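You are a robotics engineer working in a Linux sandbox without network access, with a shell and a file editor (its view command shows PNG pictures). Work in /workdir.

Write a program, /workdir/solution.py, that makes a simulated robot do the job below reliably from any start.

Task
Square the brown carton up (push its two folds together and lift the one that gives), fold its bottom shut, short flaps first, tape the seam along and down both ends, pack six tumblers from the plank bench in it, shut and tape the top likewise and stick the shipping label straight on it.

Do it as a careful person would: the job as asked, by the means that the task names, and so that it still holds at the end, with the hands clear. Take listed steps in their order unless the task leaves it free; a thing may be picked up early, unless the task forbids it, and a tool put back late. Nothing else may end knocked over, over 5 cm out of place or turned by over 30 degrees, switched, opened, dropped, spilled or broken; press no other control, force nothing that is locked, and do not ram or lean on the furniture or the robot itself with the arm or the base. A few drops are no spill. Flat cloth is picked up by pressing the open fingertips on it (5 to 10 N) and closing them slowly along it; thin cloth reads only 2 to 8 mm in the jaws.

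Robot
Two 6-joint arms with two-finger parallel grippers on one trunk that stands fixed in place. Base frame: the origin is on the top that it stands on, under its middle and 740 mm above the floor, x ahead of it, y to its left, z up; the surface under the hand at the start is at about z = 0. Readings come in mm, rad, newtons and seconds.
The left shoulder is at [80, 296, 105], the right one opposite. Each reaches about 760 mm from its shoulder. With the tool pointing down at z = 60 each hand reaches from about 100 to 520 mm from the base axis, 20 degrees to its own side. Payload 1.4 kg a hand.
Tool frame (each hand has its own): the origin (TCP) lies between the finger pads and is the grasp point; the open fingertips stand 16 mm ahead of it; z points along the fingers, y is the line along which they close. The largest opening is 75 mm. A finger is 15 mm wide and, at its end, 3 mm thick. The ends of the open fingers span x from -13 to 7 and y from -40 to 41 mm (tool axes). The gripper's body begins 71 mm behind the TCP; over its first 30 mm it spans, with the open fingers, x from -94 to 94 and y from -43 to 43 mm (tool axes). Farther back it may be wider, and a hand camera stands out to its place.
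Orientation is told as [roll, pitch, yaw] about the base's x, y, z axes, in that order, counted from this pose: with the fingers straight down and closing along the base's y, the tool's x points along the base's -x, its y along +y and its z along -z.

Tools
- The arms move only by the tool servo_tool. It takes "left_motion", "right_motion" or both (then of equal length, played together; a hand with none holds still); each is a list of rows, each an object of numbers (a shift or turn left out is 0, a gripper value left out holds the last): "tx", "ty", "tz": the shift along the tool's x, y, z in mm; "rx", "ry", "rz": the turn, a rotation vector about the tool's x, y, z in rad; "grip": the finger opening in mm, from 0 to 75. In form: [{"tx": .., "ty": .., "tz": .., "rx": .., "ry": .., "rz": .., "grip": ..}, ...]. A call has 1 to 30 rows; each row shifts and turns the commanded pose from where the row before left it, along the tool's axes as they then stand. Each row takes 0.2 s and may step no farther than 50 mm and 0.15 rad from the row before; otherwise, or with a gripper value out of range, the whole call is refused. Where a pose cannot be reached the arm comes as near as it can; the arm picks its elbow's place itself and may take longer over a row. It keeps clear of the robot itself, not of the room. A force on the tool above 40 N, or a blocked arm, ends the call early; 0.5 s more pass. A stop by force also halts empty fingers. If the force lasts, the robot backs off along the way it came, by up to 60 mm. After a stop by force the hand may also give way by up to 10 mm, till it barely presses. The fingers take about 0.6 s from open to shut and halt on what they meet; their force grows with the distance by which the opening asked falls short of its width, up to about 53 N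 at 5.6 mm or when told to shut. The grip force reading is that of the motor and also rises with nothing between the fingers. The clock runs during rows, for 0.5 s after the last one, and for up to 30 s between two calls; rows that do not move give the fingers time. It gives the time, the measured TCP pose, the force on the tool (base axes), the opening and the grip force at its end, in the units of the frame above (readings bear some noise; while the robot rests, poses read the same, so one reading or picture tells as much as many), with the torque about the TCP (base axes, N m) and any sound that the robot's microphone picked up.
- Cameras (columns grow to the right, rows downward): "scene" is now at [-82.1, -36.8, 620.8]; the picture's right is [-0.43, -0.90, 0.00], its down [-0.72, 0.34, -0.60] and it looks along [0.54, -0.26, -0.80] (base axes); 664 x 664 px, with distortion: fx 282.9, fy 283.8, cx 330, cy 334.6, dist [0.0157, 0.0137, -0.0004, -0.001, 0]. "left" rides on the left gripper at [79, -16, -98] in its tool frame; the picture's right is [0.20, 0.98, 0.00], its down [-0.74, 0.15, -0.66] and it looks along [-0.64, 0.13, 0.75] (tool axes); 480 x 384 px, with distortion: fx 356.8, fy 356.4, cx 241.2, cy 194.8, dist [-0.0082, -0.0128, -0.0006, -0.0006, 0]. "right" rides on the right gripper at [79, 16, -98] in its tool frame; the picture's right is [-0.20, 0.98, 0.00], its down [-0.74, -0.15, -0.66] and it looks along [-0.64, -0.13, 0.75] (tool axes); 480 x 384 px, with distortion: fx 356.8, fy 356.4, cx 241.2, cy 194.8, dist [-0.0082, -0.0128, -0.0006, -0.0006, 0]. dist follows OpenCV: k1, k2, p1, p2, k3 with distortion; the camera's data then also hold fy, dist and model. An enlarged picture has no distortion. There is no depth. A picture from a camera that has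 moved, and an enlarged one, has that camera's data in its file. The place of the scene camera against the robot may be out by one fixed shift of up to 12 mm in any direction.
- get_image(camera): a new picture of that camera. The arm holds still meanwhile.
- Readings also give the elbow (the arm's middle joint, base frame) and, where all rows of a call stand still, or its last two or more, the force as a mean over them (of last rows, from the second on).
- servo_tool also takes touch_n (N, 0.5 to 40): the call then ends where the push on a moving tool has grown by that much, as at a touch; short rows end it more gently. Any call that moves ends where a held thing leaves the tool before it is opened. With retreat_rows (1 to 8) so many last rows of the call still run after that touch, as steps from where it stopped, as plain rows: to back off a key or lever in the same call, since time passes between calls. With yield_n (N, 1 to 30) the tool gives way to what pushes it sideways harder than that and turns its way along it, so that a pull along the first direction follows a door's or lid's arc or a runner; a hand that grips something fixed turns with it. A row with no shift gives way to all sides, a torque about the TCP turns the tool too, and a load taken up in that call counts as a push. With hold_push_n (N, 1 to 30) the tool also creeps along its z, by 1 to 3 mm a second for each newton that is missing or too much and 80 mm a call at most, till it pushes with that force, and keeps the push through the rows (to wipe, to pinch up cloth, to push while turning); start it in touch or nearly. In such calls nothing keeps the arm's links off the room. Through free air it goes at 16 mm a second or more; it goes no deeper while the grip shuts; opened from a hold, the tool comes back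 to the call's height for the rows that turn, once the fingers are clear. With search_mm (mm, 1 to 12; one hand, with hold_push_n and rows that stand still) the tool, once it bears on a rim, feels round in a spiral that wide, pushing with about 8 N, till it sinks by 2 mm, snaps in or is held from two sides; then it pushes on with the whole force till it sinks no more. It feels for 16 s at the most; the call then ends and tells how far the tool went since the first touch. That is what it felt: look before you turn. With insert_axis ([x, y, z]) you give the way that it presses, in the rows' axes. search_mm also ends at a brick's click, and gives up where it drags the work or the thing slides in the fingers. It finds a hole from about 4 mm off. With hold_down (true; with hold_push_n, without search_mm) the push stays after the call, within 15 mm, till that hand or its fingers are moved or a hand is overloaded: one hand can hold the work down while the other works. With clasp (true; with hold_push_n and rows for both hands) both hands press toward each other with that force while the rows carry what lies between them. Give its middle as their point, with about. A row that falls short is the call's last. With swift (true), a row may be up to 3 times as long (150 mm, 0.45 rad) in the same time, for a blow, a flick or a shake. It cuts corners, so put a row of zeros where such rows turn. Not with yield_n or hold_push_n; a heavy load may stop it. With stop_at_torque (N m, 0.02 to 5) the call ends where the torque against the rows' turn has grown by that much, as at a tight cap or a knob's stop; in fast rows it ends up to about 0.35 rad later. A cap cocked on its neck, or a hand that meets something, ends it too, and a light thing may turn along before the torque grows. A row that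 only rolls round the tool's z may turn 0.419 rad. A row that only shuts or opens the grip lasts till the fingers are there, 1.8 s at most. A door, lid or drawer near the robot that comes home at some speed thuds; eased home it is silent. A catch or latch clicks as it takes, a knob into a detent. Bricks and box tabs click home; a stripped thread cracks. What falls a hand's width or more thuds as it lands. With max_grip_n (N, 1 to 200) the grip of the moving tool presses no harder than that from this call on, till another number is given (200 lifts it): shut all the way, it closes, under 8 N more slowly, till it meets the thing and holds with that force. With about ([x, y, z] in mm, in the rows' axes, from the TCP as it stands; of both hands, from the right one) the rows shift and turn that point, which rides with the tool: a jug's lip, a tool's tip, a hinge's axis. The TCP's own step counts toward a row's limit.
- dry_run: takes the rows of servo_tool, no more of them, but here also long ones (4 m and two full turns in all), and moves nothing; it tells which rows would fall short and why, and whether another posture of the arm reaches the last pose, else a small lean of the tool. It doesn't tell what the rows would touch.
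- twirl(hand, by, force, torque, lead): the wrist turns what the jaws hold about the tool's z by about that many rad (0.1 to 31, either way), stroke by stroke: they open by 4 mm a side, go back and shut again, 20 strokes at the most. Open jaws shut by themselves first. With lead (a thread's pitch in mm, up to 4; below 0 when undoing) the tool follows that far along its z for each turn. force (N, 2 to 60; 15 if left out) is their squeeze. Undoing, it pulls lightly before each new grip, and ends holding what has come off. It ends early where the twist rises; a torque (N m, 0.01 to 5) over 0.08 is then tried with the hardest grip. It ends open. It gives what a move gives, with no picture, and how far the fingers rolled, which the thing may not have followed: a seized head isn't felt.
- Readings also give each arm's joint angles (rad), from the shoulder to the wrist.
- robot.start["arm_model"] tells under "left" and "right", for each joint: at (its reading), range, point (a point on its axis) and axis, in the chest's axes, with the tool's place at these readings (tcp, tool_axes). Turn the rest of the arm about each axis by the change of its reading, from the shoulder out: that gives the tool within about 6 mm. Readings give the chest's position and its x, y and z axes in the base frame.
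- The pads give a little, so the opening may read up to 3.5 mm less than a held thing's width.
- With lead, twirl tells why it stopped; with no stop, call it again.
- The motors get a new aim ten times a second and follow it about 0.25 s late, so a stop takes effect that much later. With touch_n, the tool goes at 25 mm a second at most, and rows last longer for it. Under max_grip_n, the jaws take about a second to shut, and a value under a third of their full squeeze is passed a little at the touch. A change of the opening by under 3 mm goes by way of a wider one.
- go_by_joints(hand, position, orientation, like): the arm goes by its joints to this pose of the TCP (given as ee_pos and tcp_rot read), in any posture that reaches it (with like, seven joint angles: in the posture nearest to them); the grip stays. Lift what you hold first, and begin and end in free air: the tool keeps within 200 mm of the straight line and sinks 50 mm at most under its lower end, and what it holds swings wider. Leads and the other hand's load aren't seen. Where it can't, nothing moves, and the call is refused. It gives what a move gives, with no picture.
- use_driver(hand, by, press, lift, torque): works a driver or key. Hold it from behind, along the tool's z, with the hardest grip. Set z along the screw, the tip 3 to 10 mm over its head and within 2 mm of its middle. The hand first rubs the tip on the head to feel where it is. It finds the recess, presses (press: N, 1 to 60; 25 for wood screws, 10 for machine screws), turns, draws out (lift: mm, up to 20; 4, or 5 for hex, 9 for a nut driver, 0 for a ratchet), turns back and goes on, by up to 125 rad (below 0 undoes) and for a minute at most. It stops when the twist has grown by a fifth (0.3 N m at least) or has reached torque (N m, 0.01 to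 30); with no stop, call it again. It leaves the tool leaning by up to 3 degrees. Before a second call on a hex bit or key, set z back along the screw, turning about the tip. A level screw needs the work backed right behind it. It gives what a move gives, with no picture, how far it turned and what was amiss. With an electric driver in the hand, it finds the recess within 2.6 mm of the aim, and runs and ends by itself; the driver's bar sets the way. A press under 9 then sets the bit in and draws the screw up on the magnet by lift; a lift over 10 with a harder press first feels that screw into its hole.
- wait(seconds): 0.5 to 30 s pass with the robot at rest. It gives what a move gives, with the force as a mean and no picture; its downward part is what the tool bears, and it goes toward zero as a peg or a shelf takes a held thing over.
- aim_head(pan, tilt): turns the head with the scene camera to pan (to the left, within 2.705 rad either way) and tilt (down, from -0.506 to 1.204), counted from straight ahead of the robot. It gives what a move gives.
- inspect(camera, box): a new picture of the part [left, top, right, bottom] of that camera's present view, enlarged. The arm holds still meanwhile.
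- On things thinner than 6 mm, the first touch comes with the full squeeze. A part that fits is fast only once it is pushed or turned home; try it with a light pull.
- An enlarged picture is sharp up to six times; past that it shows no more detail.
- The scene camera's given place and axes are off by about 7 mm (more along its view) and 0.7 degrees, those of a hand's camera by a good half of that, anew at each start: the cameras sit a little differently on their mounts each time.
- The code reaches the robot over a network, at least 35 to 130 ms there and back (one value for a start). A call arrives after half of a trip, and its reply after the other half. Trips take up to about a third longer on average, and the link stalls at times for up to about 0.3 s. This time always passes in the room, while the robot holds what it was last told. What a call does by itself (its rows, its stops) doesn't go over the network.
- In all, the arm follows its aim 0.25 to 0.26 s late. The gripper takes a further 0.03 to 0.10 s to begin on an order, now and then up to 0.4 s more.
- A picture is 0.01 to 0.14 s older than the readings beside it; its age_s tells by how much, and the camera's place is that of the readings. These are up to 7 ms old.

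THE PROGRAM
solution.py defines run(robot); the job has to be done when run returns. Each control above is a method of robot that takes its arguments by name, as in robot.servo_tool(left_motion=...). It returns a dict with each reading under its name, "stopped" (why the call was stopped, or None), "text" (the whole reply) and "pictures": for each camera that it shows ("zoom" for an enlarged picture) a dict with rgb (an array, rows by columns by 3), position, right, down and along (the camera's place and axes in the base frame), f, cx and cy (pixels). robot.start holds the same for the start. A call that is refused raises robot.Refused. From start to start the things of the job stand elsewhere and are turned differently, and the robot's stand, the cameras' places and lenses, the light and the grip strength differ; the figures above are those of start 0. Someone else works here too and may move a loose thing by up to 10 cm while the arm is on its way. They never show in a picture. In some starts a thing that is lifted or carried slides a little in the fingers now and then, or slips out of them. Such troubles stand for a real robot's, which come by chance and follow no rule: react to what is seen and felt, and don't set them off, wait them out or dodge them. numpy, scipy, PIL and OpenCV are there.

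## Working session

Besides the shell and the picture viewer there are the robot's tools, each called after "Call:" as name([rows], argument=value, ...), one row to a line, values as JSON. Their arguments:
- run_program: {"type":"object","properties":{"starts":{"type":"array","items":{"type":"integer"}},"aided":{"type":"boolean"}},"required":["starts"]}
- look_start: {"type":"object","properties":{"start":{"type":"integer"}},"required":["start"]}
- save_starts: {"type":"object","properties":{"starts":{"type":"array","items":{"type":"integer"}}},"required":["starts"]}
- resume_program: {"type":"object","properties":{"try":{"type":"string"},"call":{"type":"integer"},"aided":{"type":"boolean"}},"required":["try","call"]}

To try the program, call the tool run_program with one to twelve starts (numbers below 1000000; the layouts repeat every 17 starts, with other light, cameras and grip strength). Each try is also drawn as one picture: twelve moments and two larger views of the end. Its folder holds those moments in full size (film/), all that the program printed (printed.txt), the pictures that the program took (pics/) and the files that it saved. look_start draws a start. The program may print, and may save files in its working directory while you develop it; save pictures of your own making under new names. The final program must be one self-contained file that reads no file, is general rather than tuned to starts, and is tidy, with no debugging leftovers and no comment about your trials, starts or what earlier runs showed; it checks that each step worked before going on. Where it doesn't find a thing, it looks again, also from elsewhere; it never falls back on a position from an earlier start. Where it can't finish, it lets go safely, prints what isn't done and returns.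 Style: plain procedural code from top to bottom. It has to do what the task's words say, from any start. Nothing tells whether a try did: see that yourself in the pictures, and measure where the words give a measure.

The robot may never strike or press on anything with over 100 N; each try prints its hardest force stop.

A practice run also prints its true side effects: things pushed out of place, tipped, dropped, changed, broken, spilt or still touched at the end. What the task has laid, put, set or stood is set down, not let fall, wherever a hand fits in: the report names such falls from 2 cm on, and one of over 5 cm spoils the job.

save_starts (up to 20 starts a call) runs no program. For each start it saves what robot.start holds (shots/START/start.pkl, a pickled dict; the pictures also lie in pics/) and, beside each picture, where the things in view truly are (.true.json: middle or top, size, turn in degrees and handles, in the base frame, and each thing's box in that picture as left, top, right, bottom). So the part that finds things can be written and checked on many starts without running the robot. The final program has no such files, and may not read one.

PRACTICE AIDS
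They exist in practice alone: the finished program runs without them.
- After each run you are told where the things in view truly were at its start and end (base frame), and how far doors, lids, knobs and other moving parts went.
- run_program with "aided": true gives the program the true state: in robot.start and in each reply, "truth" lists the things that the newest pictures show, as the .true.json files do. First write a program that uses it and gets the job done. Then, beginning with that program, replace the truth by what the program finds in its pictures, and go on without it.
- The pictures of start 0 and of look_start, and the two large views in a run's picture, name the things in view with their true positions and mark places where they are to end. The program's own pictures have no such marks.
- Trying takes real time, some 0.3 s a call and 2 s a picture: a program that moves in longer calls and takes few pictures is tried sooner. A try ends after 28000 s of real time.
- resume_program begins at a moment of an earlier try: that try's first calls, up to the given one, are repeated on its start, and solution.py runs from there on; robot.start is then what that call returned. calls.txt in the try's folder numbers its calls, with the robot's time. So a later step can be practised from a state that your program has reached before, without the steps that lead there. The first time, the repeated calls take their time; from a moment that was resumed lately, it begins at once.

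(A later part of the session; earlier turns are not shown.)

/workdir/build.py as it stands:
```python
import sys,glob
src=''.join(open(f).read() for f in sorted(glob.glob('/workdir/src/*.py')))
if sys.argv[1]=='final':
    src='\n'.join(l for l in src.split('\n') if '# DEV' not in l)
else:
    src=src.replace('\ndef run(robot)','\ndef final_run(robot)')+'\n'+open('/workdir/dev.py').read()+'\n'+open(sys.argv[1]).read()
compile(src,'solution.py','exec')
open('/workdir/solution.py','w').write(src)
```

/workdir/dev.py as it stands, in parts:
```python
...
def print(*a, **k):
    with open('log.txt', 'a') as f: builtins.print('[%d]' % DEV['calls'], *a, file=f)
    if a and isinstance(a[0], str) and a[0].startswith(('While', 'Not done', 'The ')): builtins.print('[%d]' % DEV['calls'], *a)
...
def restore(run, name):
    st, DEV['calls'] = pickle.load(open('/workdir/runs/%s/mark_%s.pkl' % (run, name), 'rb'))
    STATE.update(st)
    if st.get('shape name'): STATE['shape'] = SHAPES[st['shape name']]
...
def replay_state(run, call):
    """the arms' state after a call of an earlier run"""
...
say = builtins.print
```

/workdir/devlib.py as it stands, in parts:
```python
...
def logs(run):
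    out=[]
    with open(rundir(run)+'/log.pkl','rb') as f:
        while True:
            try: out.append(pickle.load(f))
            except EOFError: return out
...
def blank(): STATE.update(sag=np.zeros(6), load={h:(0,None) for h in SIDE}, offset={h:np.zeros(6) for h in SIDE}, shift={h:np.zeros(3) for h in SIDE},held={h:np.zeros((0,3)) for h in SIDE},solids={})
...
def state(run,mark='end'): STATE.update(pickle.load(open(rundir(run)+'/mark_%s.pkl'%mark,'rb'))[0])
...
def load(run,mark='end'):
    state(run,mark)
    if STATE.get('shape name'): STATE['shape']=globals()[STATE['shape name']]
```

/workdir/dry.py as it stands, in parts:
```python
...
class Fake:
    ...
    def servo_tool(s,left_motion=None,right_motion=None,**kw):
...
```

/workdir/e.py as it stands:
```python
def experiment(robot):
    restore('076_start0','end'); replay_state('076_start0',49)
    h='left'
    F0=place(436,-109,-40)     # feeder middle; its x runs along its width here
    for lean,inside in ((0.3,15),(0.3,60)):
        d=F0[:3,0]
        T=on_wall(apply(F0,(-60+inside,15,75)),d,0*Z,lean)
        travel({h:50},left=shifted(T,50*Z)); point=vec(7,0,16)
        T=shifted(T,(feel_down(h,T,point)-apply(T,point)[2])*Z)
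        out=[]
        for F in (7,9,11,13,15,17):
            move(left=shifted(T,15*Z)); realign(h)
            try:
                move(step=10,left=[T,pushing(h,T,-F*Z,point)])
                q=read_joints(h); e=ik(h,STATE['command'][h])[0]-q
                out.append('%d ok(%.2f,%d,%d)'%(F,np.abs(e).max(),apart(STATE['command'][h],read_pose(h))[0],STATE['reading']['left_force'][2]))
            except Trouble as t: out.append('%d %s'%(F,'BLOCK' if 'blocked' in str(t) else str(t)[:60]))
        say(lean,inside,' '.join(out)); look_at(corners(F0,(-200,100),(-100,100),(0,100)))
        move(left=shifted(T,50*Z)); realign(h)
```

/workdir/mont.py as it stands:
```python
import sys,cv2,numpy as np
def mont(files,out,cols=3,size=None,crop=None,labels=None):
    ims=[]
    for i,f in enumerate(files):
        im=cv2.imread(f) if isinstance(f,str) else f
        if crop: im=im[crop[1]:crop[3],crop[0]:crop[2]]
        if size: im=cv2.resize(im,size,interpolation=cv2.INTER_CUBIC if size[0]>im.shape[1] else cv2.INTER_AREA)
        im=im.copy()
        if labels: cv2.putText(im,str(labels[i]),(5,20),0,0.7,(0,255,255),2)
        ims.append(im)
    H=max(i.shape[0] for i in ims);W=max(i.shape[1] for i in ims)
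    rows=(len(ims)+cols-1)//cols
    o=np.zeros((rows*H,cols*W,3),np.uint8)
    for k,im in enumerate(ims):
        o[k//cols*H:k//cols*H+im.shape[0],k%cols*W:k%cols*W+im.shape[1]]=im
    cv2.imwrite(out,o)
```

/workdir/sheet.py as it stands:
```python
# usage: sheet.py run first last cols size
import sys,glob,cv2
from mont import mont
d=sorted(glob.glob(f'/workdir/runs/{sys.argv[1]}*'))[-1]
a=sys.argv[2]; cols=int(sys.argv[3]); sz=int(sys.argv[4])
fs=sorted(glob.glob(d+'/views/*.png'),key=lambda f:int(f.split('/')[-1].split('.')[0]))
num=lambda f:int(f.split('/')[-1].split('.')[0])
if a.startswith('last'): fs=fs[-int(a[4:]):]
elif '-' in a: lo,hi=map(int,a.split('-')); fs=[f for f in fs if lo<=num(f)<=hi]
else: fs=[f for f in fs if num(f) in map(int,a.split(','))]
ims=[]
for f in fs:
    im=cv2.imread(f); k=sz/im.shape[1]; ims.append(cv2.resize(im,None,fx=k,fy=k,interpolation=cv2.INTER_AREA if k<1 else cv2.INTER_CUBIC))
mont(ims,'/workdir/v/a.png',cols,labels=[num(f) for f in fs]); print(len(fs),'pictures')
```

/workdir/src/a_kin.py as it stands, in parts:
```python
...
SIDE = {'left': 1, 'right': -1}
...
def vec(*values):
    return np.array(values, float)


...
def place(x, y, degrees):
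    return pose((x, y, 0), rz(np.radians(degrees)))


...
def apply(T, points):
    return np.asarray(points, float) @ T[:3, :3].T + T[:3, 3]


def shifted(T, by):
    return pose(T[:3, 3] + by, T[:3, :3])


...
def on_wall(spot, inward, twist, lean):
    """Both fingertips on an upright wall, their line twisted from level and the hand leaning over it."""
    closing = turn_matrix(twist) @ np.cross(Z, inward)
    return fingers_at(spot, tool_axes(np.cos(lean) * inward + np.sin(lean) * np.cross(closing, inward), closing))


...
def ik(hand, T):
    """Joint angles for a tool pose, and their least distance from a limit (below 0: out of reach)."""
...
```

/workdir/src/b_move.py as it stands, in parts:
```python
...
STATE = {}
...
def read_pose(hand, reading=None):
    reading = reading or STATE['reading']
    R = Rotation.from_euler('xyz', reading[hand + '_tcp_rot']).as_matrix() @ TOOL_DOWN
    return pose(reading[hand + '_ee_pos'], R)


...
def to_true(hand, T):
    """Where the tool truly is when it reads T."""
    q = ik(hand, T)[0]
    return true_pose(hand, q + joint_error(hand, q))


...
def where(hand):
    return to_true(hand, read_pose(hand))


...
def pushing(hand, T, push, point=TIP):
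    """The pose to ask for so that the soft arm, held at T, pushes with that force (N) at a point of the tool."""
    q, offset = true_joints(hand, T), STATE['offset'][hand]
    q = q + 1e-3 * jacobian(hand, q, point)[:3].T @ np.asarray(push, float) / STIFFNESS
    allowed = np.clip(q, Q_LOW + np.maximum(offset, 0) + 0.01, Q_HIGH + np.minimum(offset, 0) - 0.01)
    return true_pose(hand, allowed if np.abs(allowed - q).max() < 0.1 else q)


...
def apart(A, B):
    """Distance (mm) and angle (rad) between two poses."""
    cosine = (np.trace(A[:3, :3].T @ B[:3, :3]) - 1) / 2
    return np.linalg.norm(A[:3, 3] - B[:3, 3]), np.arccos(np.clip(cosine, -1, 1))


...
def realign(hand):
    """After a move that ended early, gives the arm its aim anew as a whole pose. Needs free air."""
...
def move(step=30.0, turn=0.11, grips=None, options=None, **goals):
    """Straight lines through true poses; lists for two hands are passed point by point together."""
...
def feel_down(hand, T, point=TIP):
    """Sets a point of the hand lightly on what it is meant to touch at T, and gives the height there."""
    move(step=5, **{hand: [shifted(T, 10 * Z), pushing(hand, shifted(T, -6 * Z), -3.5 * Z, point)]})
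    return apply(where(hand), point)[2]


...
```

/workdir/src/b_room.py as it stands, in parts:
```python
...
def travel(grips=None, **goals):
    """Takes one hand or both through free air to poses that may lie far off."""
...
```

View /workdir/runs/078_start0/film.png

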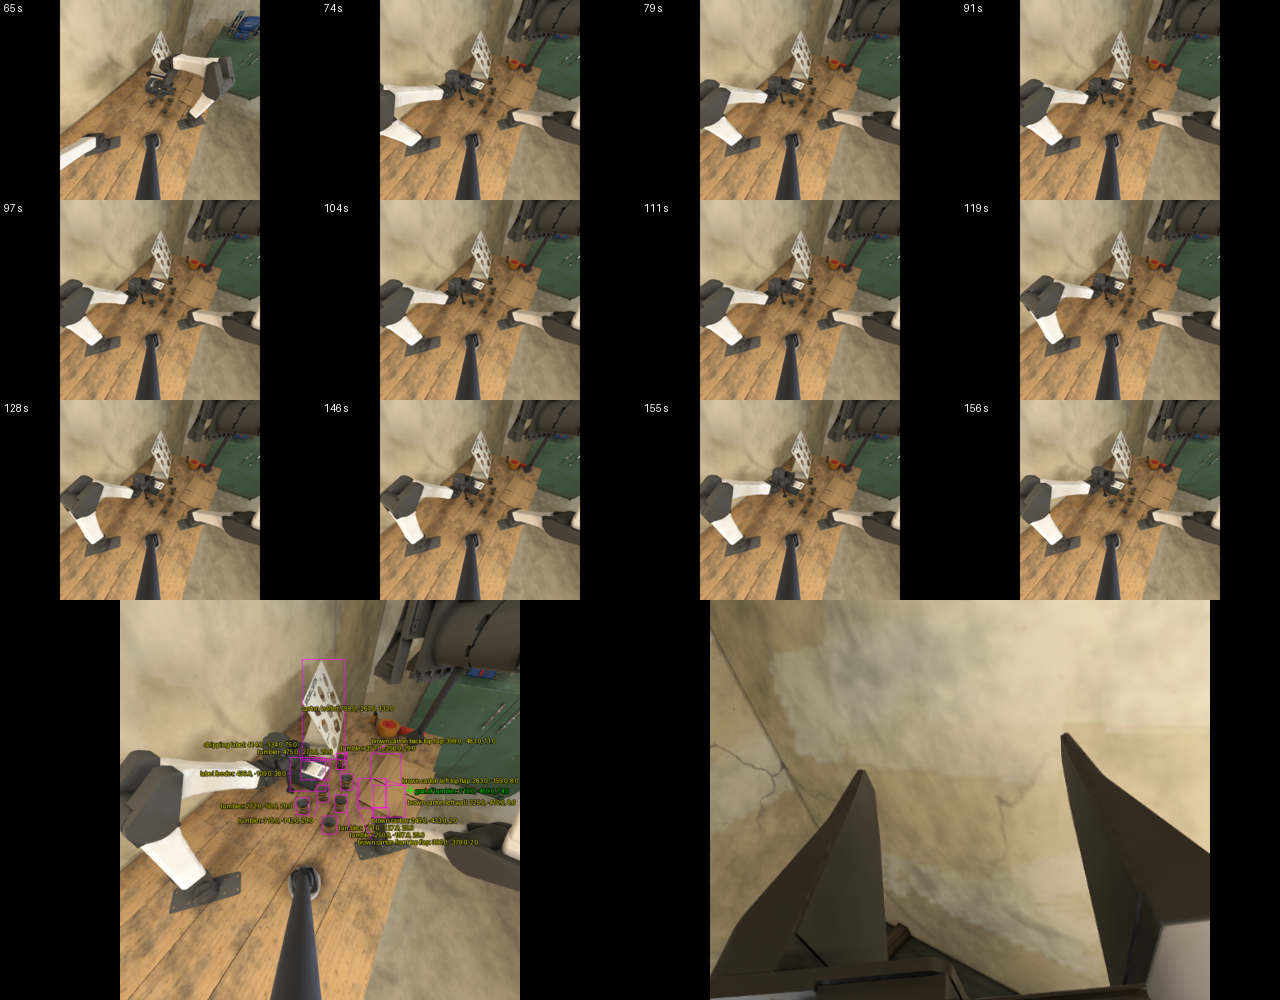

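```bash
cd /workdir; python3 sheet.py 078_start0 67,89 2 600; cat runs/078_start0/printed.txt | head -20; cat runs/078_start0/log.txt | tail -30; cat devlib.py
```

```text
2 pictures
0.3 15 7 ok(0.14,71,6) 9 ok(0.19,90,9) 11 BLOCK 13 BLOCK 15 BLOCK 17 BLOCK
0.3 60 7 BLOCK 9 BLOCK 11 BLOCK 13 BLOCK 15 BLOCK 17 BLOCK
calls 91 clock 156 real 105
[57]    STOP ['stopped in row 14 (left hand): the arm was blocked (hand on something outside); the commanded pose is now the measured one']
[60]    STOP ['stopped in row 16 (left hand): the arm was blocked (hand on something outside); the commanded pose is now the measured one']
[63]    STOP ['stopped in row 18 (left hand): the arm was blocked (hand on something outside); the commanded pose is now the measured one']
[66]    STOP ['stopped in row 20 (left hand): the arm was blocked (hand on something outside); the commanded pose is now the measured one']
[73]    STOP ['stopped in row 10 (left hand): the arm was blocked (hand on something outside); the commanded pose is now the measured one']
[76]    STOP ['stopped in row 12 (left hand): the arm was blocked (hand on something outside); the commanded pose is now the measured one']
[79]    STOP ['stopped in row 14 (left hand): the arm was blocked (hand on something outside); the commanded pose is now the measured one']
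[82]    STOP ['stopped in row 17 (left hand): the arm was blocked (hand on something outside); the commanded pose is now the measured one']
[85]    STOP ['stopped in row 19 (left hand): the arm was blocked (hand on something outside); the commanded pose is now the measured one']
[88]    STOP ['stopped in row 21 (left hand): the arm was blocked (hand on something outside); the commanded pose is now the measured one']
[91] MARK end clock 155.5 real 105 cpu 2
import glob,pickle,sys
exec(''.join(open(f).read() for f in sorted(glob.glob('/workdir/src/*.py'))))
np.set_printoptions(precision=2,suppress=True,linewidth=220)
from mont import mont
def rundir(r): return sorted(glob.glob(f'/workdir/runs/{r}*'))[-1]
def loadview(run,n):
    d=rundir(run); v=pickle.load(open(f'{d}/views/{n:03d}.pkl','rb'))
    v['rgb']=cv2.imread(f'{d}/views/{n:03d}.png')[...,::-1].copy(); return v
def viewlist(run): return sorted(int(f.split('/')[-1][:-4]) for f in glob.glob(rundir(run)+'/views/*.pkl'))
def down(yaw=0, tilt=0, az=None):
    az = yaw if az is None else az
    return rz(az) @ ry(-tilt) @ rz(yaw - az) @ TOOL_DOWN
def logs(run):
    out=[]
    with open(rundir(run)+'/log.pkl','rb') as f:
        while True:
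            try: out.append(pickle.load(f))
            except EOFError: return out
rad=np.radians
def blank(): STATE.update(sag=np.zeros(6), load={h:(0,None) for h in SIDE}, offset={h:np.zeros(6) for h in SIDE}, shift={h:np.zeros(3) for h in SIDE},held={h:np.zeros((0,3)) for h in SIDE},solids={})
def dense(hand,g):
    P=hand_points(hand,g); ex=[]
    for s in (1,-1):
        prof=[(16,2,-4),(0,4.5,-19),(-15,7,-35),(-28,12,-48),(-42,18,-62),(-50,22,-77),(-58,27,-92),(-70,27,-92)]
        ex+=[(x,s*min(g/2+th,56),z) for z,th,x0 in prof for x in np.linspace(x0,7,6)]
        ex+=[(x,s*43,z) for z in (-75,-95) for x in np.linspace(-92,5,6)]
    return np.vstack([P,ex])
def forces(run,mark='end',lo=0,hi=9999,point=TIP):
    st,_=pickle.load(open(rundir(run)+'/mark_%s.pkl'%mark,'rb')); STATE.update(st)
    for n,cmd,r in logs(run):
        if not lo<=n<=hi: continue
        out=[]
        for h in SIDE:
            qc=ik(h,cmd[h])[0]; q=ik(h,read_pose(h,r))[0]; tau=(qc-q)*STIFFNESS
            J=jacobian(h,q,point)[:3]*1e-3; w=1/np.array([1,1,1,.15,.15,.15])
            F=np.linalg.lstsq(J.T*w[:,None],tau*w,rcond=None)[0]
            out.append('%s tip %s F %s'%(h[0],apply(to_true(h,read_pose(h,r)),point).round(),F.round(1)))
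        print(n,' | '.join(out))
import json
def layout(n):
    out={}
    for f in glob.glob(f'/workdir/shots/{n}/pics/*.true.json'):
        d=json.load(open(f)); d=d if isinstance(d,list) else d.get('things',d)
        for t in d:
            p=t.get('centre') or t.get('top') or t.get('middle')
            out[(t['name'],tuple(p))]=t
    return list(out.values())
def named(L,name): return [t for t in L if t['name']==name]
SURVEY=[0,1,2,3,4,6,7,9,10,12,14,16]
def sv(n,call): return loadview('059_start%d'%n if n!=1 else '059_start1/../059_start1',call)
def rundir(r):
    return '/workdir/runs/'+r if os.path.isdir('/workdir/runs/'+r) else sorted(glob.glob(f'/workdir/runs/{r}*'))[-1]
import os
def state(run,mark='end'): STATE.update(pickle.load(open(rundir(run)+'/mark_%s.pkl'%mark,'rb'))[0])
def all_truth(run):
    out={}
    for c in viewlist(run):
        v=pickle.load(open(f'{rundir(run)}/views/{c:03d}.pkl','rb'))
        for t in v['truth'] or []: out[(t['name'],tuple(t.get('centre') or t.get('top') or t.get('middle')))]=t
    return list(out.values())
DEV_SCORES=[]
def survey(n):
    r='059_start%d'%n; state(r); V={c:loadview(r,c) for c in viewlist(r) if c>50 or c<9}
    for c,v in V.items():
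        if c<9: v['T']=v['T']@STATE['scene_fix']
    STATE['bench hue']={'scene':bench_hue([V[51]])}
    return V,all_truth(r)
def err(T,t,dyaw=0,local=(0,0,0)):
    C=pose((*t['centre'][:2],0),rz(rad(t['yaw']+dyaw)))@pose(local); E=inverse(C)@T
    return np.round([E[0,3],E[1,3],np.degrees(yaw_of(E))],1)
def draw(view,pieces,col=(255,0,0)):
    im=view.setdefault('drawn',view['rgb'].copy())
    for a,b in project(view,pieces): cv2.line(im,tuple(np.int32(a*8)),tuple(np.int32(b*8)),col,1,cv2.LINE_AA,3)
    return im[...,::-1]
def overlay(run,n):
    v=loadview(run,n)
    for h in SIDE:
        T=v['hands'][h]; g=v['gaps'][h]
        for s in (1,-1):
            P=apply(T,[(x,s*g/2,z) for x,z in ((7,-60),(7,16),(-4,16),(-62,-42))])
            draw(v,np.stack([P[:-1],P[1:]],1),(0,255,0))
    return v['drawn'][...,::-1]
def why(hand,T,opening=0,ignore=()):
    o=hand_points(hand,opening); clouds,thick=postures(hand,T,o)
    d={'reach':100*reach_margin(hand,T)+15,'body':body_room(hand,clouds),'bench':bench_room(clouds[0],o)}
    for n,b in STATE['solids'].items():
        if n not in ignore: d[n]=(solid_distance(clouds[0],b)-thick).min()
    return [(k,round(float(v))) for k,v in sorted(d.items(),key=lambda kv:kv[1])[:3]]
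def load(run,mark='end'):
    state(run,mark)
    if STATE.get('shape name'): STATE['shape']=globals()[STATE['shape name']]
```

View /workdir/v/a.png

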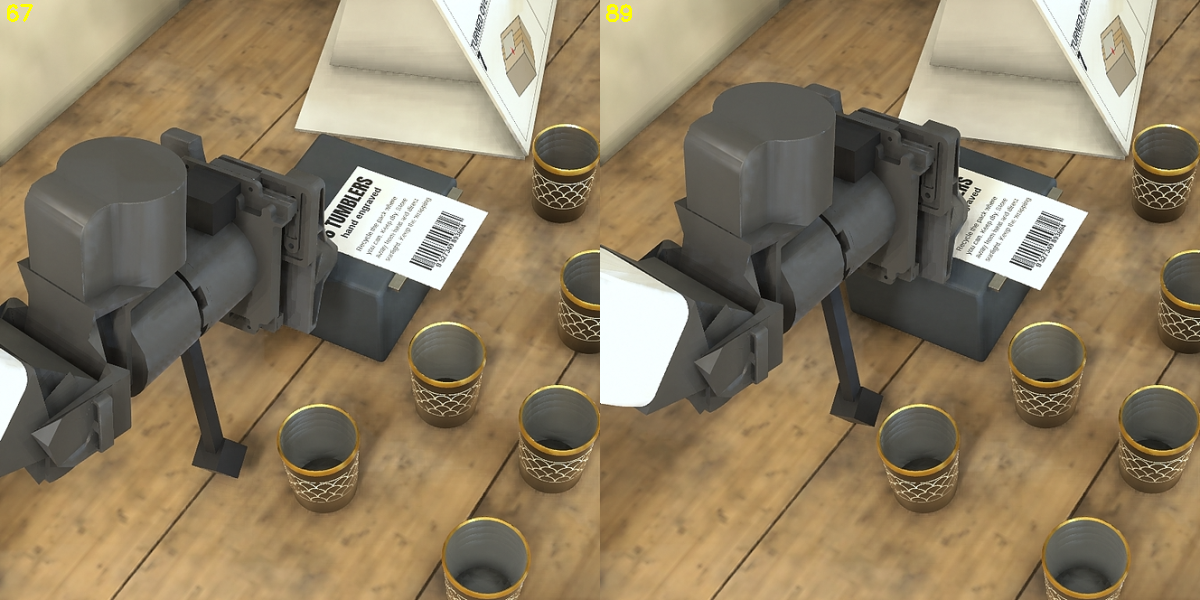

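```bash
cd /workdir; cat > t.py <<'E'
from devlib import *
state('078_start0')
for n,cmd,r in logs('078_start0'):
    if n<50: continue
    T=to_true('left',read_pose('left',r)); C=to_true('left',cmd['left'])
    cam=apply(T,(79,-16,-98)); 
    print(n,'tip',apply(T,(7,0,16)).round(),'lean %.2f'%np.arcsin(-T[2,2]),'roll %.2f'%T[2,1],'cam',cam.round(),apply(T,(90,-16,-116)).round(),'lag',round(apart(T,C)[0]),'F',np.round(r['left_force'],0),str(r['stopped'])[:30])
E
python3 t.py; python3 - <<'E'
import pickle
f=open('/workdir/runs/078_start0/log.pkl','rb')
while True:
    n,c,r=pickle.load(f)
    if n==57: print(r['text']); break
E
```

```text
50 tip [412. -66. 125.] lean 0.30 roll 0.00 cam [302.   5.  89.] [286.  18.  84.] lag 4 F [ 0. -0.  2.] None
51 tip [412. -70.  70.] lean 0.28 roll -0.00 cam [302.   1.  33.] [286.  14.  28.] lag 42 F [-0. -0.  4.] None
52 tip [410. -67.  81.] lean 0.31 roll -0.00 cam [299.   4.  47.] [283.  17.  42.] lag 4 F [ 0.  1. -3.] None
53 tip [409. -66.  69.] lean 0.31 roll -0.01 cam [299.   5.  35.] [283.  18.  30.] lag 71 F [ 2. -2.  7.] None
54 tip [410. -68.  80.] lean 0.31 roll -0.00 cam [299.   3.  46.] [283.  16.  41.] lag 5 F [-0.  2. -3.] None
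55 tip [408. -67.  68.] lean 0.31 roll -0.01 cam [298.   4.  35.] [282.  17.  30.] lag 90 F [-1.  0.  9.] None
56 tip [411. -67.  83.] lean 0.30 roll -0.00 cam [301.   4.  48.] [285.  17.  42.] lag 3 F [ 3. -3. -3.] None
57 tip [411. -71.  77.] lean 0.27 roll -0.02 cam [301.  -1.  39.] [285.  12.  33.] lag 120 F [0. 0. 0.] stopped in row 14 (left hand):
58 tip [408. -64.  73.] lean 0.34 roll 0.01 cam [297.   9.  43.] [282.  22.  38.] lag 13 F [-2.  3. -2.] None
60 tip [411. -70.  77.] lean 0.28 roll -0.02 cam [300.  -0.  39.] [284.  13.  34.] lag 140 F [ 0. -0.  1.] stopped in row 16 (left hand):
61 tip [407. -64.  73.] lean 0.34 roll 0.01 cam [297.   9.  43.] [281.  22.  38.] lag 13 F [-0.  0. -3.] None
63 tip [410. -69.  76.] lean 0.28 roll -0.02 cam [300.   1.  39.] [284.  13.  33.] lag 158 F [-1.  1.  1.] stopped in row 18 (left hand):
64 tip [408. -65.  73.] lean 0.34 roll 0.01 cam [297.   8.  42.] [281.  21.  38.] lag 13 F [-0.  0. -3.] None
66 tip [409. -68.  74.] lean 0.28 roll -0.02 cam [299.   1.  37.] [283.  14.  32.] lag 175 F [-1.  1.  0.] stopped in row 20 (left hand):
68 tip [409. -65. 104.] lean 0.35 roll 0.01 cam [298.   9.  76.] [282.  22.  72.] lag 16 F [-2.  1. -3.] None
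70 tip [443. -96. 122.] lean 0.29 roll -0.01 cam [333. -25.  87.] [317. -12.  81.] lag 2 F [-4.  4. -1.] None
71 tip [445. -98.  70.] lean 0.29 roll -0.01 cam [335. -27.  34.] [319. -14.  29.] lag 44 F [-3.  2.  3.] None
72 tip [445. -97.  81.] lean 0.30 roll -0.00 cam [335. -26.  45.] [319. -13.  40.] lag 5 F [-3.  3. -2.] None
73 tip [ 446. -100.   77.] lean 0.27 roll -0.02 cam [335. -30.  39.] [320. -17.  33.] lag 83 F [-1.  0.  0.] stopped in row 10 (left hand):
74 tip [442. -94.  73.] lean 0.34 roll 0.00 cam [331. -22.  43.] [316.  -8.  38.] lag 12 F [ 0.  1. -2.] None
76 tip [ 445. -100.   77.] lean 0.27 roll -0.03 cam [335. -30.  39.] [319. -17.  33.] lag 105 F [-1. -1.  0.] stopped in row 12 (left hand):
77 tip [442. -94.  72.] lean 0.34 roll 0.01 cam [331. -22.  42.] [315.  -9.  38.] lag 13 F [-1. -0. -2.] None
79 tip [ 445. -100.   78.] lean 0.27 roll -0.03 cam [334. -31.  39.] [319. -18.  33.] lag 127 F [-0.  0.  0.] stopped in row 14 (left hand):
80 tip [443. -92.  73.] lean 0.34 roll 0.01 cam [332. -20.  43.] [316.  -7.  39.] lag 13 F [-2.  1. -4.] None
82 tip [446. -99.  77.] lean 0.27 roll -0.03 cam [335. -31.  38.] [320. -18.  32.] lag 147 F [-0. -0.  0.] stopped in row 17 (left hand):
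83 tip [441. -94.  73.] lean 0.34 roll 0.01 cam [331. -21.  42.] [315.  -7.  38.] lag 13 F [ 2. -1. -2.] None
85 tip [444. -98.  74.] lean 0.28 roll -0.03 cam [334. -29.  37.] [318. -16.  31.] lag 165 F [-2.  1.  1.] stopped in row 19 (left hand):
86 tip [444. -94.  73.] lean 0.33 roll 0.01 cam [333. -22.  42.] [317.  -8.  38.] lag 12 F [ 2. -2. -3.] None
88 tip [444. -97.  73.] lean 0.28 roll -0.03 cam [334. -28.  36.] [318. -16.  30.] lag 184 F [-2.  2.  1.] stopped in row 21 (left hand):
90 tip [443. -94. 104.] lean 0.35 roll 0.01 cam [332. -21.  74.] [316.  -8.  70.] lag 16 F [ 0.  1. -2.] None
clock: 91.4
left_ee_pos: [403.6, -58.6, 88.5]
left_tcp_rot: [-0.227, -1.274, -0.469]
left_force: [0.3, 0.4, 0.4]
left_torque: [-0.14, -0.03, 0.01]
left_finger_gap: 49.8
left_grip_force: 0.1
left_joint angles: [0.84, 0.251, 0.0, 2.255, -0.646, 1.698, 0.106]
left_elbow: [117.6, 238.8, 361.9]
right_ee_pos: [267.8, -267.5, 473.4]
right_tcp_rot: [0.019, -1.384, 0.133]
right_force: [0.9, -0.5, -0.6]
right_torque: [0.0, -0.02, 0.02]
right_finger_gap: 75.0
right_grip_force: 0.0
right_joint angles: [0.161, -0.552, 0.0, 1.204, 1.105, 1.58, 0.005]
right_elbow: [-59.9, -316.1, 328.8]
left joints allow a turn about the tool's z of: [2.094, -1.92]
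chest position: [0.0, 0.1, 105.1]
chest axes: [[1.0, 0.0, 0.0], [0.0, 1.0, 0.0], [0.0, 0.0, 1.0]]
head pan, tilt: [-0.248, 1.0]
stops so far: 1
stopped in row 14 (left hand): the arm was blocked (hand on something outside); the commanded pose is now the measured one
```

```bash
cd /workdir; cat > t.py <<'E'
from devlib import *
blank()
rows=[]
for d in sorted(glob.glob('runs/0[67]*')):
    run=d.split('/')[-1]
    if not os.path.exists(d+'/log.pkl') or run<'066': continue
    L=logs(run)
    for i,(n,cmd,r) in enumerate(L):
        for h in SIDE:
            T=read_pose(h,r); C=cmd[h]
            dp,dr=apart(T,C); e=ik(h,C)[0]-ik(h,T)[0]
            blk='blocked' in str(r['stopped']) and ('(%s hand)'%h) in r['text']
            if blk or dp>88: rows.append((blk,run,n,h[0],round(dp),round(dr,2),e.round(2),np.round(r[h+'_force']),round(float(np.arcsin(-T[2,2])),2),round(r[h+'_finger_gap']),str(r['stopped']).split('blocked')[-1][:25]))
for x in rows:
    if x[0] and x[1][:3]!='078': print(*x)
print()
for x in sorted([x for x in rows if not x[0] and x[-1]=='None'],key=lambda x:-x[4])[:45]: print(*x)
E
python3 t.py
```

```text
True 072_start0 231 l 156 0.55 [-0.01  0.07  0.08  0.41  0.03 -0.03] [-2.  3.  1.] 0.05 50  (hand on something outsi
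True 072_start0 275 l 150 0.54 [-0.01  0.07  0.08  0.4   0.04 -0.03] [-2.  2.  1.] 0.05 50  (hand on something outsi
True 072_start9 241 l 154 0.55 [-0.02  0.07  0.08  0.4   0.03 -0.02] [-2.  3.  1.] 0.09 50  (hand on something outsi
True 072_start9 282 l 152 0.55 [-0.01  0.07  0.08  0.41  0.04 -0.02] [-3.  3.  0.] 0.09 50  (hand on something outsi
True 075_start0 226 l 113 0.39 [-0.01  0.05  0.06  0.29 -0.02 -0.02] [-1. -0.  1.] 0.05 50  (hand on something outsi
True 075_start0 316 l 150 0.54 [-0.01  0.06  0.08  0.41  0.04 -0.02] [-1.  2.  1.] 0.04 50  (hand on something outsi
True 075_start2 122 l 101 0.37 [ 0.09 -0.   -0.04 -0.18 -0.25  0.02] [ 1. -1. -0.] 0.88 0  (hand on something outsi
True 075_start9 229 l 110 0.39 [ 0.    0.05  0.06  0.27  0.   -0.01] [-1.  2.  1.] 0.09 50  (hand on something outsi
True 075_start9 277 l 109 0.39 [-0.01  0.04  0.05  0.3  -0.01 -0.01] [-0. -0.  0.] 0.08 50  (hand on something outsi

False 075_start2 239 l 129 0.44 [-0.01  0.06  0.08  0.31  0.03 -0.03] [-2.  1. 12.] -0.03 50 None
False 075_start2 240 l 129 0.44 [-0.01  0.06  0.08  0.31  0.03 -0.03] [-2.  1. 13.] -0.03 50 None
False 075_start2 242 l 129 0.44 [-0.01  0.06  0.08  0.31  0.03 -0.03] [-2.  2. 12.] -0.03 50 None
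False 075_start2 243 l 129 0.44 [-0.01  0.06  0.08  0.31  0.03 -0.03] [-2.  1. 12.] -0.03 50 None
False 075_start2 244 l 129 0.44 [-0.01  0.06  0.08  0.31  0.03 -0.03] [-2.  1. 13.] -0.03 50 None
False 075_start2 245 l 129 0.44 [-0.01  0.06  0.08  0.31  0.03 -0.03] [-1.  0. 13.] -0.03 50 None
False 075_start2 246 l 129 0.44 [-0.01  0.06  0.08  0.31  0.03 -0.03] [-2.  1. 12.] -0.03 50 None
False 075_start2 247 l 129 0.44 [-0.01  0.06  0.08  0.31  0.03 -0.03] [-1.  1. 12.] -0.03 50 None
False 075_start2 248 l 129 0.44 [-0.01  0.06  0.08  0.31  0.03 -0.03] [-1.  1. 12.] -0.03 50 None
False 075_start2 249 l 129 0.44 [-0.01  0.06  0.08  0.31  0.03 -0.03] [-1.  1. 12.] -0.03 50 None
False 075_start2 237 l 128 0.44 [-0.01  0.06  0.08  0.31  0.03 -0.03] [-2.  3. 12.] -0.03 50 None
False 075_start2 506 l 123 0.43 [-0.01  0.05  0.07  0.31  0.04 -0.03] [-5. -2. 14.] 0.04 50 None
False 075_start2 508 l 122 0.43 [-0.01  0.05  0.07  0.31  0.04 -0.03] [-1. -4. 13.] 0.04 50 None
False 075_start2 509 l 122 0.43 [-0.01  0.05  0.07  0.31  0.04 -0.03] [-4. -5. 13.] 0.04 50 None
False 075_start2 511 l 122 0.43 [-0.01  0.05  0.07  0.31  0.04 -0.03] [-3. -4. 13.] 0.04 50 None
False 075_start2 512 l 122 0.43 [-0.01  0.05  0.07  0.31  0.04 -0.03] [-2. -3. 12.] 0.04 50 None
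False 075_start2 513 l 122 0.43 [-0.01  0.05  0.07  0.31  0.04 -0.03] [-2. -3. 12.] 0.04 50 None
False 075_start2 514 l 122 0.43 [-0.01  0.05  0.07  0.31  0.04 -0.03] [-3. -3. 12.] 0.04 50 None
False 075_start2 515 l 122 0.43 [-0.01  0.05  0.07  0.31  0.04 -0.03] [-3. -4. 12.] 0.04 50 None
False 075_start2 516 l 122 0.43 [-0.01  0.04  0.07  0.31  0.04 -0.03] [-3. -3. 12.] 0.04 50 None
False 075_start2 517 l 122 0.43 [-0.01  0.04  0.07  0.31  0.04 -0.03] [-2. -4. 12.] 0.04 50 None
False 075_start2 518 l 122 0.43 [-0.01  0.05  0.07  0.31  0.04 -0.03] [-2. -3. 12.] 0.04 50 None
False 077_start0 234 l 119 0.47 [-0.    0.07  0.1   0.24  0.32 -0.12] [-0.  1. 30.] 0.61 67 None
False 077_start0 99 l 118 0.46 [ 0.    0.09  0.1   0.21  0.31 -0.1 ] [ 1. -1. 32.] 0.63 67 None
False 077_start0 233 l 116 0.45 [-0.    0.07  0.09  0.23  0.3  -0.12] [ 0.  1. 27.] 0.61 67 None
False 072_start9 131 r 115 0.44 [ 0.08 -0.01 -0.05 -0.28 -0.2  -0.02] [ -4. -22.  -3.] 0.91 67 None
False 074_start9 154 r 113 0.43 [ 0.08 -0.01 -0.06 -0.26 -0.2  -0.03] [ -4. -20.  -2.] 0.91 67 None
False 075_start9 131 r 113 0.43 [ 0.08 -0.01 -0.05 -0.27 -0.2  -0.03] [ -7. -23.  -5.] 0.91 66 None
False 077_start0 232 l 112 0.44 [-0.    0.07  0.09  0.23  0.3  -0.12] [-4.  2. 30.] 0.61 67 None
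False 077_start0 59 l 108 0.41 [-0.    0.09  0.09  0.17  0.27 -0.1 ] [-4.  4. 33.] 0.63 73 None
False 077_start0 70 l 108 0.42 [ 0.    0.09  0.09  0.18  0.28 -0.1 ] [-2.  4. 33.] 0.62 73 None
False 077_start0 201 l 108 0.42 [ 0.    0.06  0.09  0.21  0.29 -0.11] [-2. -0. 28.] 0.61 67 None
False 077_start0 231 l 108 0.43 [-0.    0.06  0.09  0.22  0.29 -0.11] [ 1. -0. 27.] 0.61 67 None
False 077_start0 96 l 107 0.42 [ 0.    0.08  0.09  0.19  0.28 -0.08] [ 2.  1. 28.] 0.62 67 None
False 077_start0 81 l 106 0.41 [ 0.01  0.08  0.09  0.18  0.28 -0.1 ] [-4.  4. 32.] 0.62 70 None
False 077_start0 200 l 104 0.41 [ 0.    0.06  0.08  0.21  0.28 -0.11] [-2.  0. 27.] 0.61 67 None
False 077_start0 230 l 104 0.41 [ 0.    0.06  0.08  0.22  0.28 -0.11] [ 1. -0. 26.] 0.61 67 None
False 077_start0 229 l 101 0.4 [-0.    0.06  0.08  0.21  0.27 -0.11] [ 2.  0. 24.] 0.61 67 None
False 077_start0 199 l 100 0.39 [-0.    0.06  0.08  0.2   0.27 -0.11] [-4.  4. 26.] 0.61 67 None
False 077_start0 57 l 97 0.38 [-0.    0.08  0.08  0.17  0.25 -0.09] [-3.  4. 29.] 0.62 73 None
False 077_start0 68 l 97 0.38 [ 0.01  0.07  0.08  0.16  0.26 -0.08] [-1.  2. 28.] 0.61 73 None
False 077_start0 228 l 97 0.39 [-0.    0.06  0.08  0.2   0.26 -0.1 ] [ 1.  1. 24.] 0.61 67 None
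False 077_start0 93 l 96 0.38 [ 0.    0.07  0.08  0.17  0.25 -0.08] [ 2. -2. 24.] 0.62 67 None
False 077_start0 171 l 96 0.38 [-0.    0.06  0.08  0.2   0.25 -0.1 ] [ 1.  2. 22.] 0.61 68 None
False 077_start0 198 l 96 0.38 [-0.    0.06  0.08  0.2   0.26 -0.1 ] [ 0.  2. 23.] 0.61 68 None
```

```bash
cd /workdir; sed -i 's/for lean,inside in ((0.3,15),(0.3,60)):/for lean,inside in ((0.45,15),(0.45,60),(0.38,60)):/; s/for F in (7,9,11,13,15,17):/for F in (7,10,13,15,17,19):/' e.py; python3 build.py e.py
```

```text
(no output)
```

Call:
resume_program(try="076_start0", call=49, aided=true)

```text
start 0: the program ran to its end; ended at 199 s after 62 calls; force stops 0; side effects: none; picture: runs/079_start0/film.png
truly, at the start (base frame, mm): tumbler middle [315.0, -142.0, 29.0], turned -34.0 degrees; brown carton inside top [215.0, -459.0, 74.0], turned -48.0 degrees; tumbler middle [351.0, -256.0, 29.0], turned -64.0 degrees; tumbler middle [171.0, -127.0, 29.0], turned -77.0 degrees; tumbler middle [250.0, -197.0, 29.0], turned -54.0 degrees; tumbler middle [475.0, -276.0, 29.0], turned -133.0 degrees; tumbler middle [272.0, -50.0, 29.0], turned -69.0 degrees; shipping label middle [414.0, -134.0, 75.0], turned -40.0 degrees; brown carton front top flap middle [306.0, -379.0, 2.0], turned to 0.0 degrees (shut 90.0, open 0.0); brown carton left top flap middle [283.0, -359.0, 8.0], turned to 0.0 degrees (shut 90.0, open 0.0); label feeder middle [436.0, -109.0, 38.0], turned -40.0 degrees; brown carton back top flap middle [399.0, -483.0, 11.0], turned to 0.0 degrees (shut 90.0, open 0.0); brown carton left wall middle [225.0, -410.0, 8.0], turned to 2.0 degrees (shut 90.0, open 0.0); brown carton back wall middle [338.0, -537.0, 11.0], turned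 to 178.0 degrees (shut 90.0, open 0.0); brown carton left bottom flap middle [167.0, -462.0, 8.0], turned to 0.0 degrees (shut 90.0, open 0.0); brown carton front bottom flap middle [184.0, -487.0, 2.0], turned to 0.0 degrees (shut 90.0, open 0.0)
truly, at the end (base frame, mm): brown carton middle [245.0, -433.0, 2.0], turned -48.0 degrees; tumbler middle [315.0, -142.0, 29.0], turned -34.0 degrees; brown carton inside top [215.0, -459.0, 74.0], turned -48.0 degrees; tumbler middle [351.0, -256.0, 29.0], turned -64.0 degrees; tumbler middle [171.0, -127.0, 29.0], turned -77.0 degrees; tumbler middle [250.0, -197.0, 29.0], turned -54.0 degrees; tumbler middle [475.0, -276.0, 29.0], turned -133.0 degrees; tumbler middle [272.0, -50.0, 29.0], turned -69.0 degrees; shipping label middle [414.0, -134.0, 75.0], turned -40.0 degrees; label feeder middle [436.0, -109.0, 38.0], turned -40.0 degrees; brown carton left top flap middle [283.0, -359.0, 8.0], turned to 0.0 degrees (shut 90.0, open 0.0); brown carton front top flap middle [306.0, -379.0, 2.0], turned to 0.0 degrees (shut 90.0, open 0.0); carton leaflet middle [759.0, -267.0, 133.0], turned -25.0 degrees; brown carton left wall middle [225.0, -410.0, 8.0], turned to 2.0 degrees (shut 90.0, open 0.0); brown carton back top flap middle [399.0, -483.0, 11.0], turned to 0.0 degrees (shut 90.0, open 0.0)
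truly, parts that move: brown carton front top flap turns from 90 (shut) to 0 (open) degrees: 0 at the start, 0 to 0 on the way, 0 at the end; brown carton left top flap turns from 90 (shut) to 0 (open) degrees: 0 at the start, 0 to 0 on the way, 0 at the end; brown carton back top flap turns from 90 (shut) to 0 (open) degrees: 0 at the start, 0 to 0 on the way, 0 at the end; brown carton left wall turns from 90 (shut) to 0 (open) degrees: 2 at the start, 2 to 2 on the way, 2 at the end; brown carton back wall turns from 90 (shut) to 0 (open) degrees: 178 at the start, 178 to 178 on the way, 178 at the end; brown carton left bottom flap turns from 90 (shut) to 0 (open) degrees: 0 at the start, 0 to 0 on the way, 0 at the end; brown carton front bottom flap turns from 90 (shut) to 0 (open) degrees: 0 at the start, 0 to 0 on the way, 0 at the end
0.45 15 7 ok(0.13,67,6) 10 ok(0.19,94,9) 13 BLOCK 15 BLOCK 17 BLOCK 19 BLOCK
0.45 60 7 ok(0.13,71,6) 10 BLOCK 13 BLOCK 15 BLOCK 17 BLOCK 19 BLOCK
0.38 60 7 ok(0.13,73,6) 10 BLOCK 13 BLOCK 15 BLOCK 17 BLOCK 19 BLOCK
calls 111 clock 199 real 126
```

```bash
cd /workdir; cat > t.py <<'E'
from devlib import *
blank()
rows=[]
for d in sorted(glob.glob('runs/0[5-7]*')):
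    run=d.split('/')[-1]
    if not os.path.exists(d+'/log.pkl') or run<'060': continue
    L=logs(run)
    for i,(n,cmd,r) in enumerate(L):
        if i==0: continue
        for h in SIDE:
            T=read_pose(h,r); C=cmd[h]; _,c0,r0=L[i-1]
            if r0['stopped']: continue
            if apart(C,c0[h])[0]<0.5: continue
            dp,dr=apart(T,C); p0,a0=apart(read_pose(h,r0),c0[h])
            blk='blocked' in str(r['stopped']) and ('(%s hand)'%h) in r['text']
            if r['stopped'] and not blk: continue
            if blk or dp>70: rows.append((blk,run,n,h[0],'lag %d<-%d'%(dp,p0),'rot %.2f<-%.2f'%(dr,a0),'moved %d'%apart(T,read_pose(h,r0))[0],'F %.1f'%np.linalg.norm(r[h+'_force']),'was %.1f'%np.linalg.norm(r0[h+'_force']),str(r['stopped']).split('blocked')[-1][:16],dp-p0,dp/max(np.linalg.norm(r[h+'_force']),0.1)))
for x in rows:
    if x[0]: print(*x[:-2])
print()
ok=[x for x in rows if not x[0]]
for x in sorted(ok,key=lambda x:-x[-2])[:14]: print(*x[:-2])
print()
for x in sorted(ok,key=lambda x:-x[-1])[:14]: print(*x[:-2],round(x[-1],1))
E
python3 t.py
```

```text
True 060_start2 122 l lag 125<-3 rot 0.49<-0.01 moved 5 F 1.8 was 3.6  (hand on someth
True 061_start4 52 l lag 252<-2 rot 0.93<-0.00 moved 2 F 7.8 was 1.9  (hand on someth
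True 061_start4 61 l lag 139<-102 rot 0.49<-0.36 moved 12 F 4.3 was 14.3  (hand on someth
True 061_start4 74 l lag 236<-4 rot 0.86<-0.00 moved 3 F 6.4 was 3.7  (hand on someth
True 062_start2 127 l lag 118<-93 rot 0.47<-0.37 moved 9 F 2.2 was 15.8  (hand on someth
True 072_start0 231 l lag 155<-3 rot 0.55<-0.01 moved 61 F 3.5 was 3.5  (hand on someth
True 072_start0 275 l lag 150<-3 rot 0.54<-0.01 moved 60 F 3.0 was 4.6  (hand on someth
True 072_start9 241 l lag 153<-5 rot 0.55<-0.01 moved 61 F 3.7 was 4.0  (hand on someth
True 072_start9 282 l lag 152<-4 rot 0.55<-0.01 moved 63 F 4.6 was 4.1  (hand on someth
True 075_start0 226 l lag 112<-3 rot 0.39<-0.01 moved 60 F 1.6 was 3.9  (hand on someth
True 075_start0 316 l lag 150<-87 rot 0.54<-0.31 moved 21 F 2.9 was 9.6  (hand on someth
True 075_start2 122 l lag 101<-2 rot 0.37<-0.01 moved 55 F 1.2 was 1.2  (hand on someth
True 075_start9 229 l lag 110<-5 rot 0.39<-0.01 moved 59 F 2.3 was 4.9  (hand on someth
True 075_start9 277 l lag 108<-3 rot 0.39<-0.01 moved 60 F 0.6 was 2.3  (hand on someth
True 078_start0 57 l lag 120<-2 rot 0.39<-0.00 moved 6 F 0.6 was 5.2  (hand on someth
True 078_start0 60 l lag 140<-12 rot 0.46<-0.04 moved 6 F 0.6 was 3.5  (hand on someth
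True 078_start0 63 l lag 158<-12 rot 0.52<-0.04 moved 6 F 1.8 was 3.4  (hand on someth
True 078_start0 66 l lag 176<-12 rot 0.59<-0.04 moved 3 F 1.5 was 3.3  (hand on someth
True 078_start0 73 l lag 83<-4 rot 0.27<-0.00 moved 4 F 0.8 was 4.2  (hand on someth
True 078_start0 76 l lag 105<-12 rot 0.34<-0.04 moved 6 F 1.1 was 1.8  (hand on someth
True 078_start0 79 l lag 127<-12 rot 0.41<-0.04 moved 6 F 0.4 was 1.8  (hand on someth
True 078_start0 82 l lag 148<-12 rot 0.48<-0.04 moved 7 F 0.8 was 4.8  (hand on someth
True 078_start0 85 l lag 165<-13 rot 0.53<-0.04 moved 4 F 2.8 was 3.2  (hand on someth
True 078_start0 88 l lag 185<-12 rot 0.60<-0.04 moved 2 F 3.1 was 3.7  (hand on someth
True 079_start0 57 l lag 133<-3 rot 0.44<-0.01 moved 5 F 0.7 was 2.6  (hand on someth
True 079_start0 60 l lag 150<-13 rot 0.50<-0.04 moved 8 F 2.0 was 2.6  (hand on someth
True 079_start0 63 l lag 165<-13 rot 0.55<-0.04 moved 5 F 1.7 was 2.4  (hand on someth
True 079_start0 66 l lag 181<-13 rot 0.61<-0.04 moved 2 F 2.1 was 1.9  (hand on someth
True 079_start0 75 l lag 109<-6 rot 0.35<-0.00 moved 4 F 1.4 was 3.4  (hand on someth
True 079_start0 78 l lag 138<-12 rot 0.44<-0.03 moved 6 F 0.5 was 4.1  (hand on someth
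True 079_start0 81 l lag 157<-12 rot 0.51<-0.04 moved 7 F 2.6 was 5.7  (hand on someth
True 079_start0 84 l lag 176<-12 rot 0.57<-0.04 moved 7 F 1.7 was 3.4  (hand on someth
True 079_start0 87 l lag 192<-12 rot 0.62<-0.04 moved 3 F 2.2 was 3.1  (hand on someth
True 079_start0 96 l lag 113<-3 rot 0.36<-0.01 moved 5 F 1.4 was 5.5  (hand on someth
True 079_start0 99 l lag 142<-12 rot 0.45<-0.04 moved 5 F 1.1 was 2.7  (hand on someth
True 079_start0 102 l lag 161<-12 rot 0.52<-0.04 moved 6 F 1.3 was 3.3  (hand on someth
True 079_start0 105 l lag 180<-12 rot 0.58<-0.04 moved 5 F 2.0 was 1.6  (hand on someth
True 079_start0 108 l lag 200<-12 rot 0.65<-0.04 moved 5 F 1.4 was 1.2  (hand on someth

False 061_start4 70 l lag 141<-1 rot 0.53<-0.01 moved 12 F 31.8 was 3.1 None
False 061_start4 66 l lag 121<-2 rot 0.48<-0.00 moved 10 F 36.1 was 6.3 None
False 063_start9 198 r lag 116<-3 rot 0.44<-0.01 moved 104 F 29.2 was 1.6 None
False 077_start0 99 l lag 117<-5 rot 0.46<-0.02 moved 12 F 31.8 was 7.1 None
False 074_start9 154 r lag 113<-2 rot 0.43<-0.01 moved 105 F 20.6 was 2.8 None
False 072_start9 131 r lag 114<-4 rot 0.44<-0.01 moved 105 F 22.4 was 2.4 None
False 075_start9 131 r lag 112<-5 rot 0.43<-0.01 moved 104 F 24.4 was 2.9 None
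False 077_start0 59 l lag 108<-2 rot 0.41<-0.01 moved 22 F 33.3 was 4.1 None
False 077_start0 70 l lag 107<-3 rot 0.42<-0.01 moved 22 F 33.2 was 3.9 None
False 077_start0 81 l lag 106<-3 rot 0.41<-0.01 moved 23 F 32.8 was 1.9 None
False 077_start0 96 l lag 106<-5 rot 0.42<-0.02 moved 11 F 28.0 was 2.1 None
False 077_start0 57 l lag 97<-1 rot 0.38<-0.01 moved 23 F 29.1 was 3.4 None
False 077_start0 68 l lag 96<-2 rot 0.38<-0.01 moved 21 F 28.5 was 3.6 None
False 077_start0 79 l lag 95<-3 rot 0.38<-0.00 moved 22 F 26.9 was 1.0 None

False 066_start0 173 r lag 80<-77 rot 0.04<-0.02 moved 67 F 0.5 was 1.3 None 158.8
False 066_start0 216 r lag 75<-75 rot 0.02<-0.02 moved 7 F 0.7 was 2.3 None 105.2
False 066_start0 160 r lag 78<-45 rot 0.03<-0.05 moved 0 F 0.8 was 1.5 None 100.2
False 066_start0 168 r lag 78<-78 rot 0.02<-0.03 moved 6 F 0.9 was 1.6 None 90.5
False 066_start0 186 r lag 77<-74 rot 0.03<-0.03 moved 72 F 0.9 was 2.3 None 88.3
False 066_start0 208 r lag 76<-42 rot 0.03<-0.03 moved 0 F 1.0 was 0.4 None 75.3
False 066_start0 209 r lag 74<-76 rot 0.02<-0.03 moved 76 F 1.0 was 1.0 None 72.1
False 066_start0 222 r lag 76<-78 rot 0.04<-0.04 moved 28 F 1.1 was 3.1 None 69.6
False 066_start0 197 r lag 78<-75 rot 0.04<-0.02 moved 67 F 1.1 was 1.3 None 69.3
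False 066_start0 191 r lag 75<-75 rot 0.02<-0.03 moved 9 F 1.1 was 1.4 None 69.2
False 066_start0 188 r lag 77<-77 rot 0.03<-0.03 moved 26 F 1.2 was 1.3 None 64.2
False 066_start0 187 r lag 77<-77 rot 0.03<-0.03 moved 2 F 1.3 was 0.9 None 60.0
False 066_start0 195 r lag 75<-75 rot 0.02<-0.02 moved 7 F 1.3 was 3.1 None 59.8
False 066_start0 171 r lag 77<-78 rot 0.02<-0.02 moved 6 F 1.3 was 1.3 None 59.3
```

```bash
cd /workdir; cat > e.py <<'E'
def experiment(robot):
    restore('076_start0','end'); replay_state('076_start0',49)
    h='left'
    F0=place(436,-109,-40); d=F0[:3,0]; point=vec(7,0,16)
    T=on_wall(apply(F0,(-60+30,15,75)),d,0*Z,0.42)
    travel({h:50},left=shifted(T,50*Z))
    T=shifted(T,(feel_down(h,T,point)-apply(T,point)[2])*Z)
    P=lambda F: pushing(h,T,-F*Z,point)
    def show():
        U=where(h)
        return '(%d,%.1f,lean %.2f,x%d)'%(apart(STATE['command'][h],read_pose(h))[0],STATE['reading']['left_force'][2],np.arcsin(-U[2,2]),(apply(U,point)-apply(T,point))@d)
    def steps(out):
        for F in (5,7,8,9,10,11,12,13,14,15,16):
            move(step=10,left=P(F)); out.append('%d%s'%(F,show()))
    def still(out):
        move(step=10,left=[T,P(15)]+[P(15)]*5); out.append(show())
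    def slow(out):
        move(step=4,left=[T,P(7)]); move(step=3,left=P(15)); out.append(show())
    def fast(out):
        move(step=10,left=[T,P(4)]); move(step=45,turn=0.14,left=P(15)); out.append(show())
    def touch(out):
        move(step=10,left=[T,P(4)]); move(step=10,left=P(15),options=dict(touch_n=30)); out.append(show())
    def held(out):
        move(step=10,left=[T,P(7)])
        axis=(STATE['command'][h][:3,:3].T@-Z).tolist()
        for _ in range(2):
            r=STATE['reading']=STATE['robot'].servo_tool(left_motion=[{'tx':0}]*10,hold_push_n=14,hold_down=True,insert_axis=axis)
            out.append(show()+str(r['stopped'])); print(r['text'])
        STATE['command'][h]=read_pose(h); STATE['astray'].add(h)
    def hold_rows(out):
        move(step=10,left=[T,P(7)])
        move(step=10,left=P(14),options=dict(yield_n=30)); out.append(show())
    for way in (steps,still,slow,fast,touch,hold_rows,held):
        move(left=shifted(T,20*Z)); realign(h); out=[]
        try: way(out)
        except Trouble as t: out.append('BLOCK' if 'blocked' in str(t) else str(t)[:60])
        except STATE['robot'].Refused as t: out.append('REFUSED '+str(t)[:200])
        say(way.__name__,' '.join(out))
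E
python3 build.py e.py
```

```text
(no output)
```

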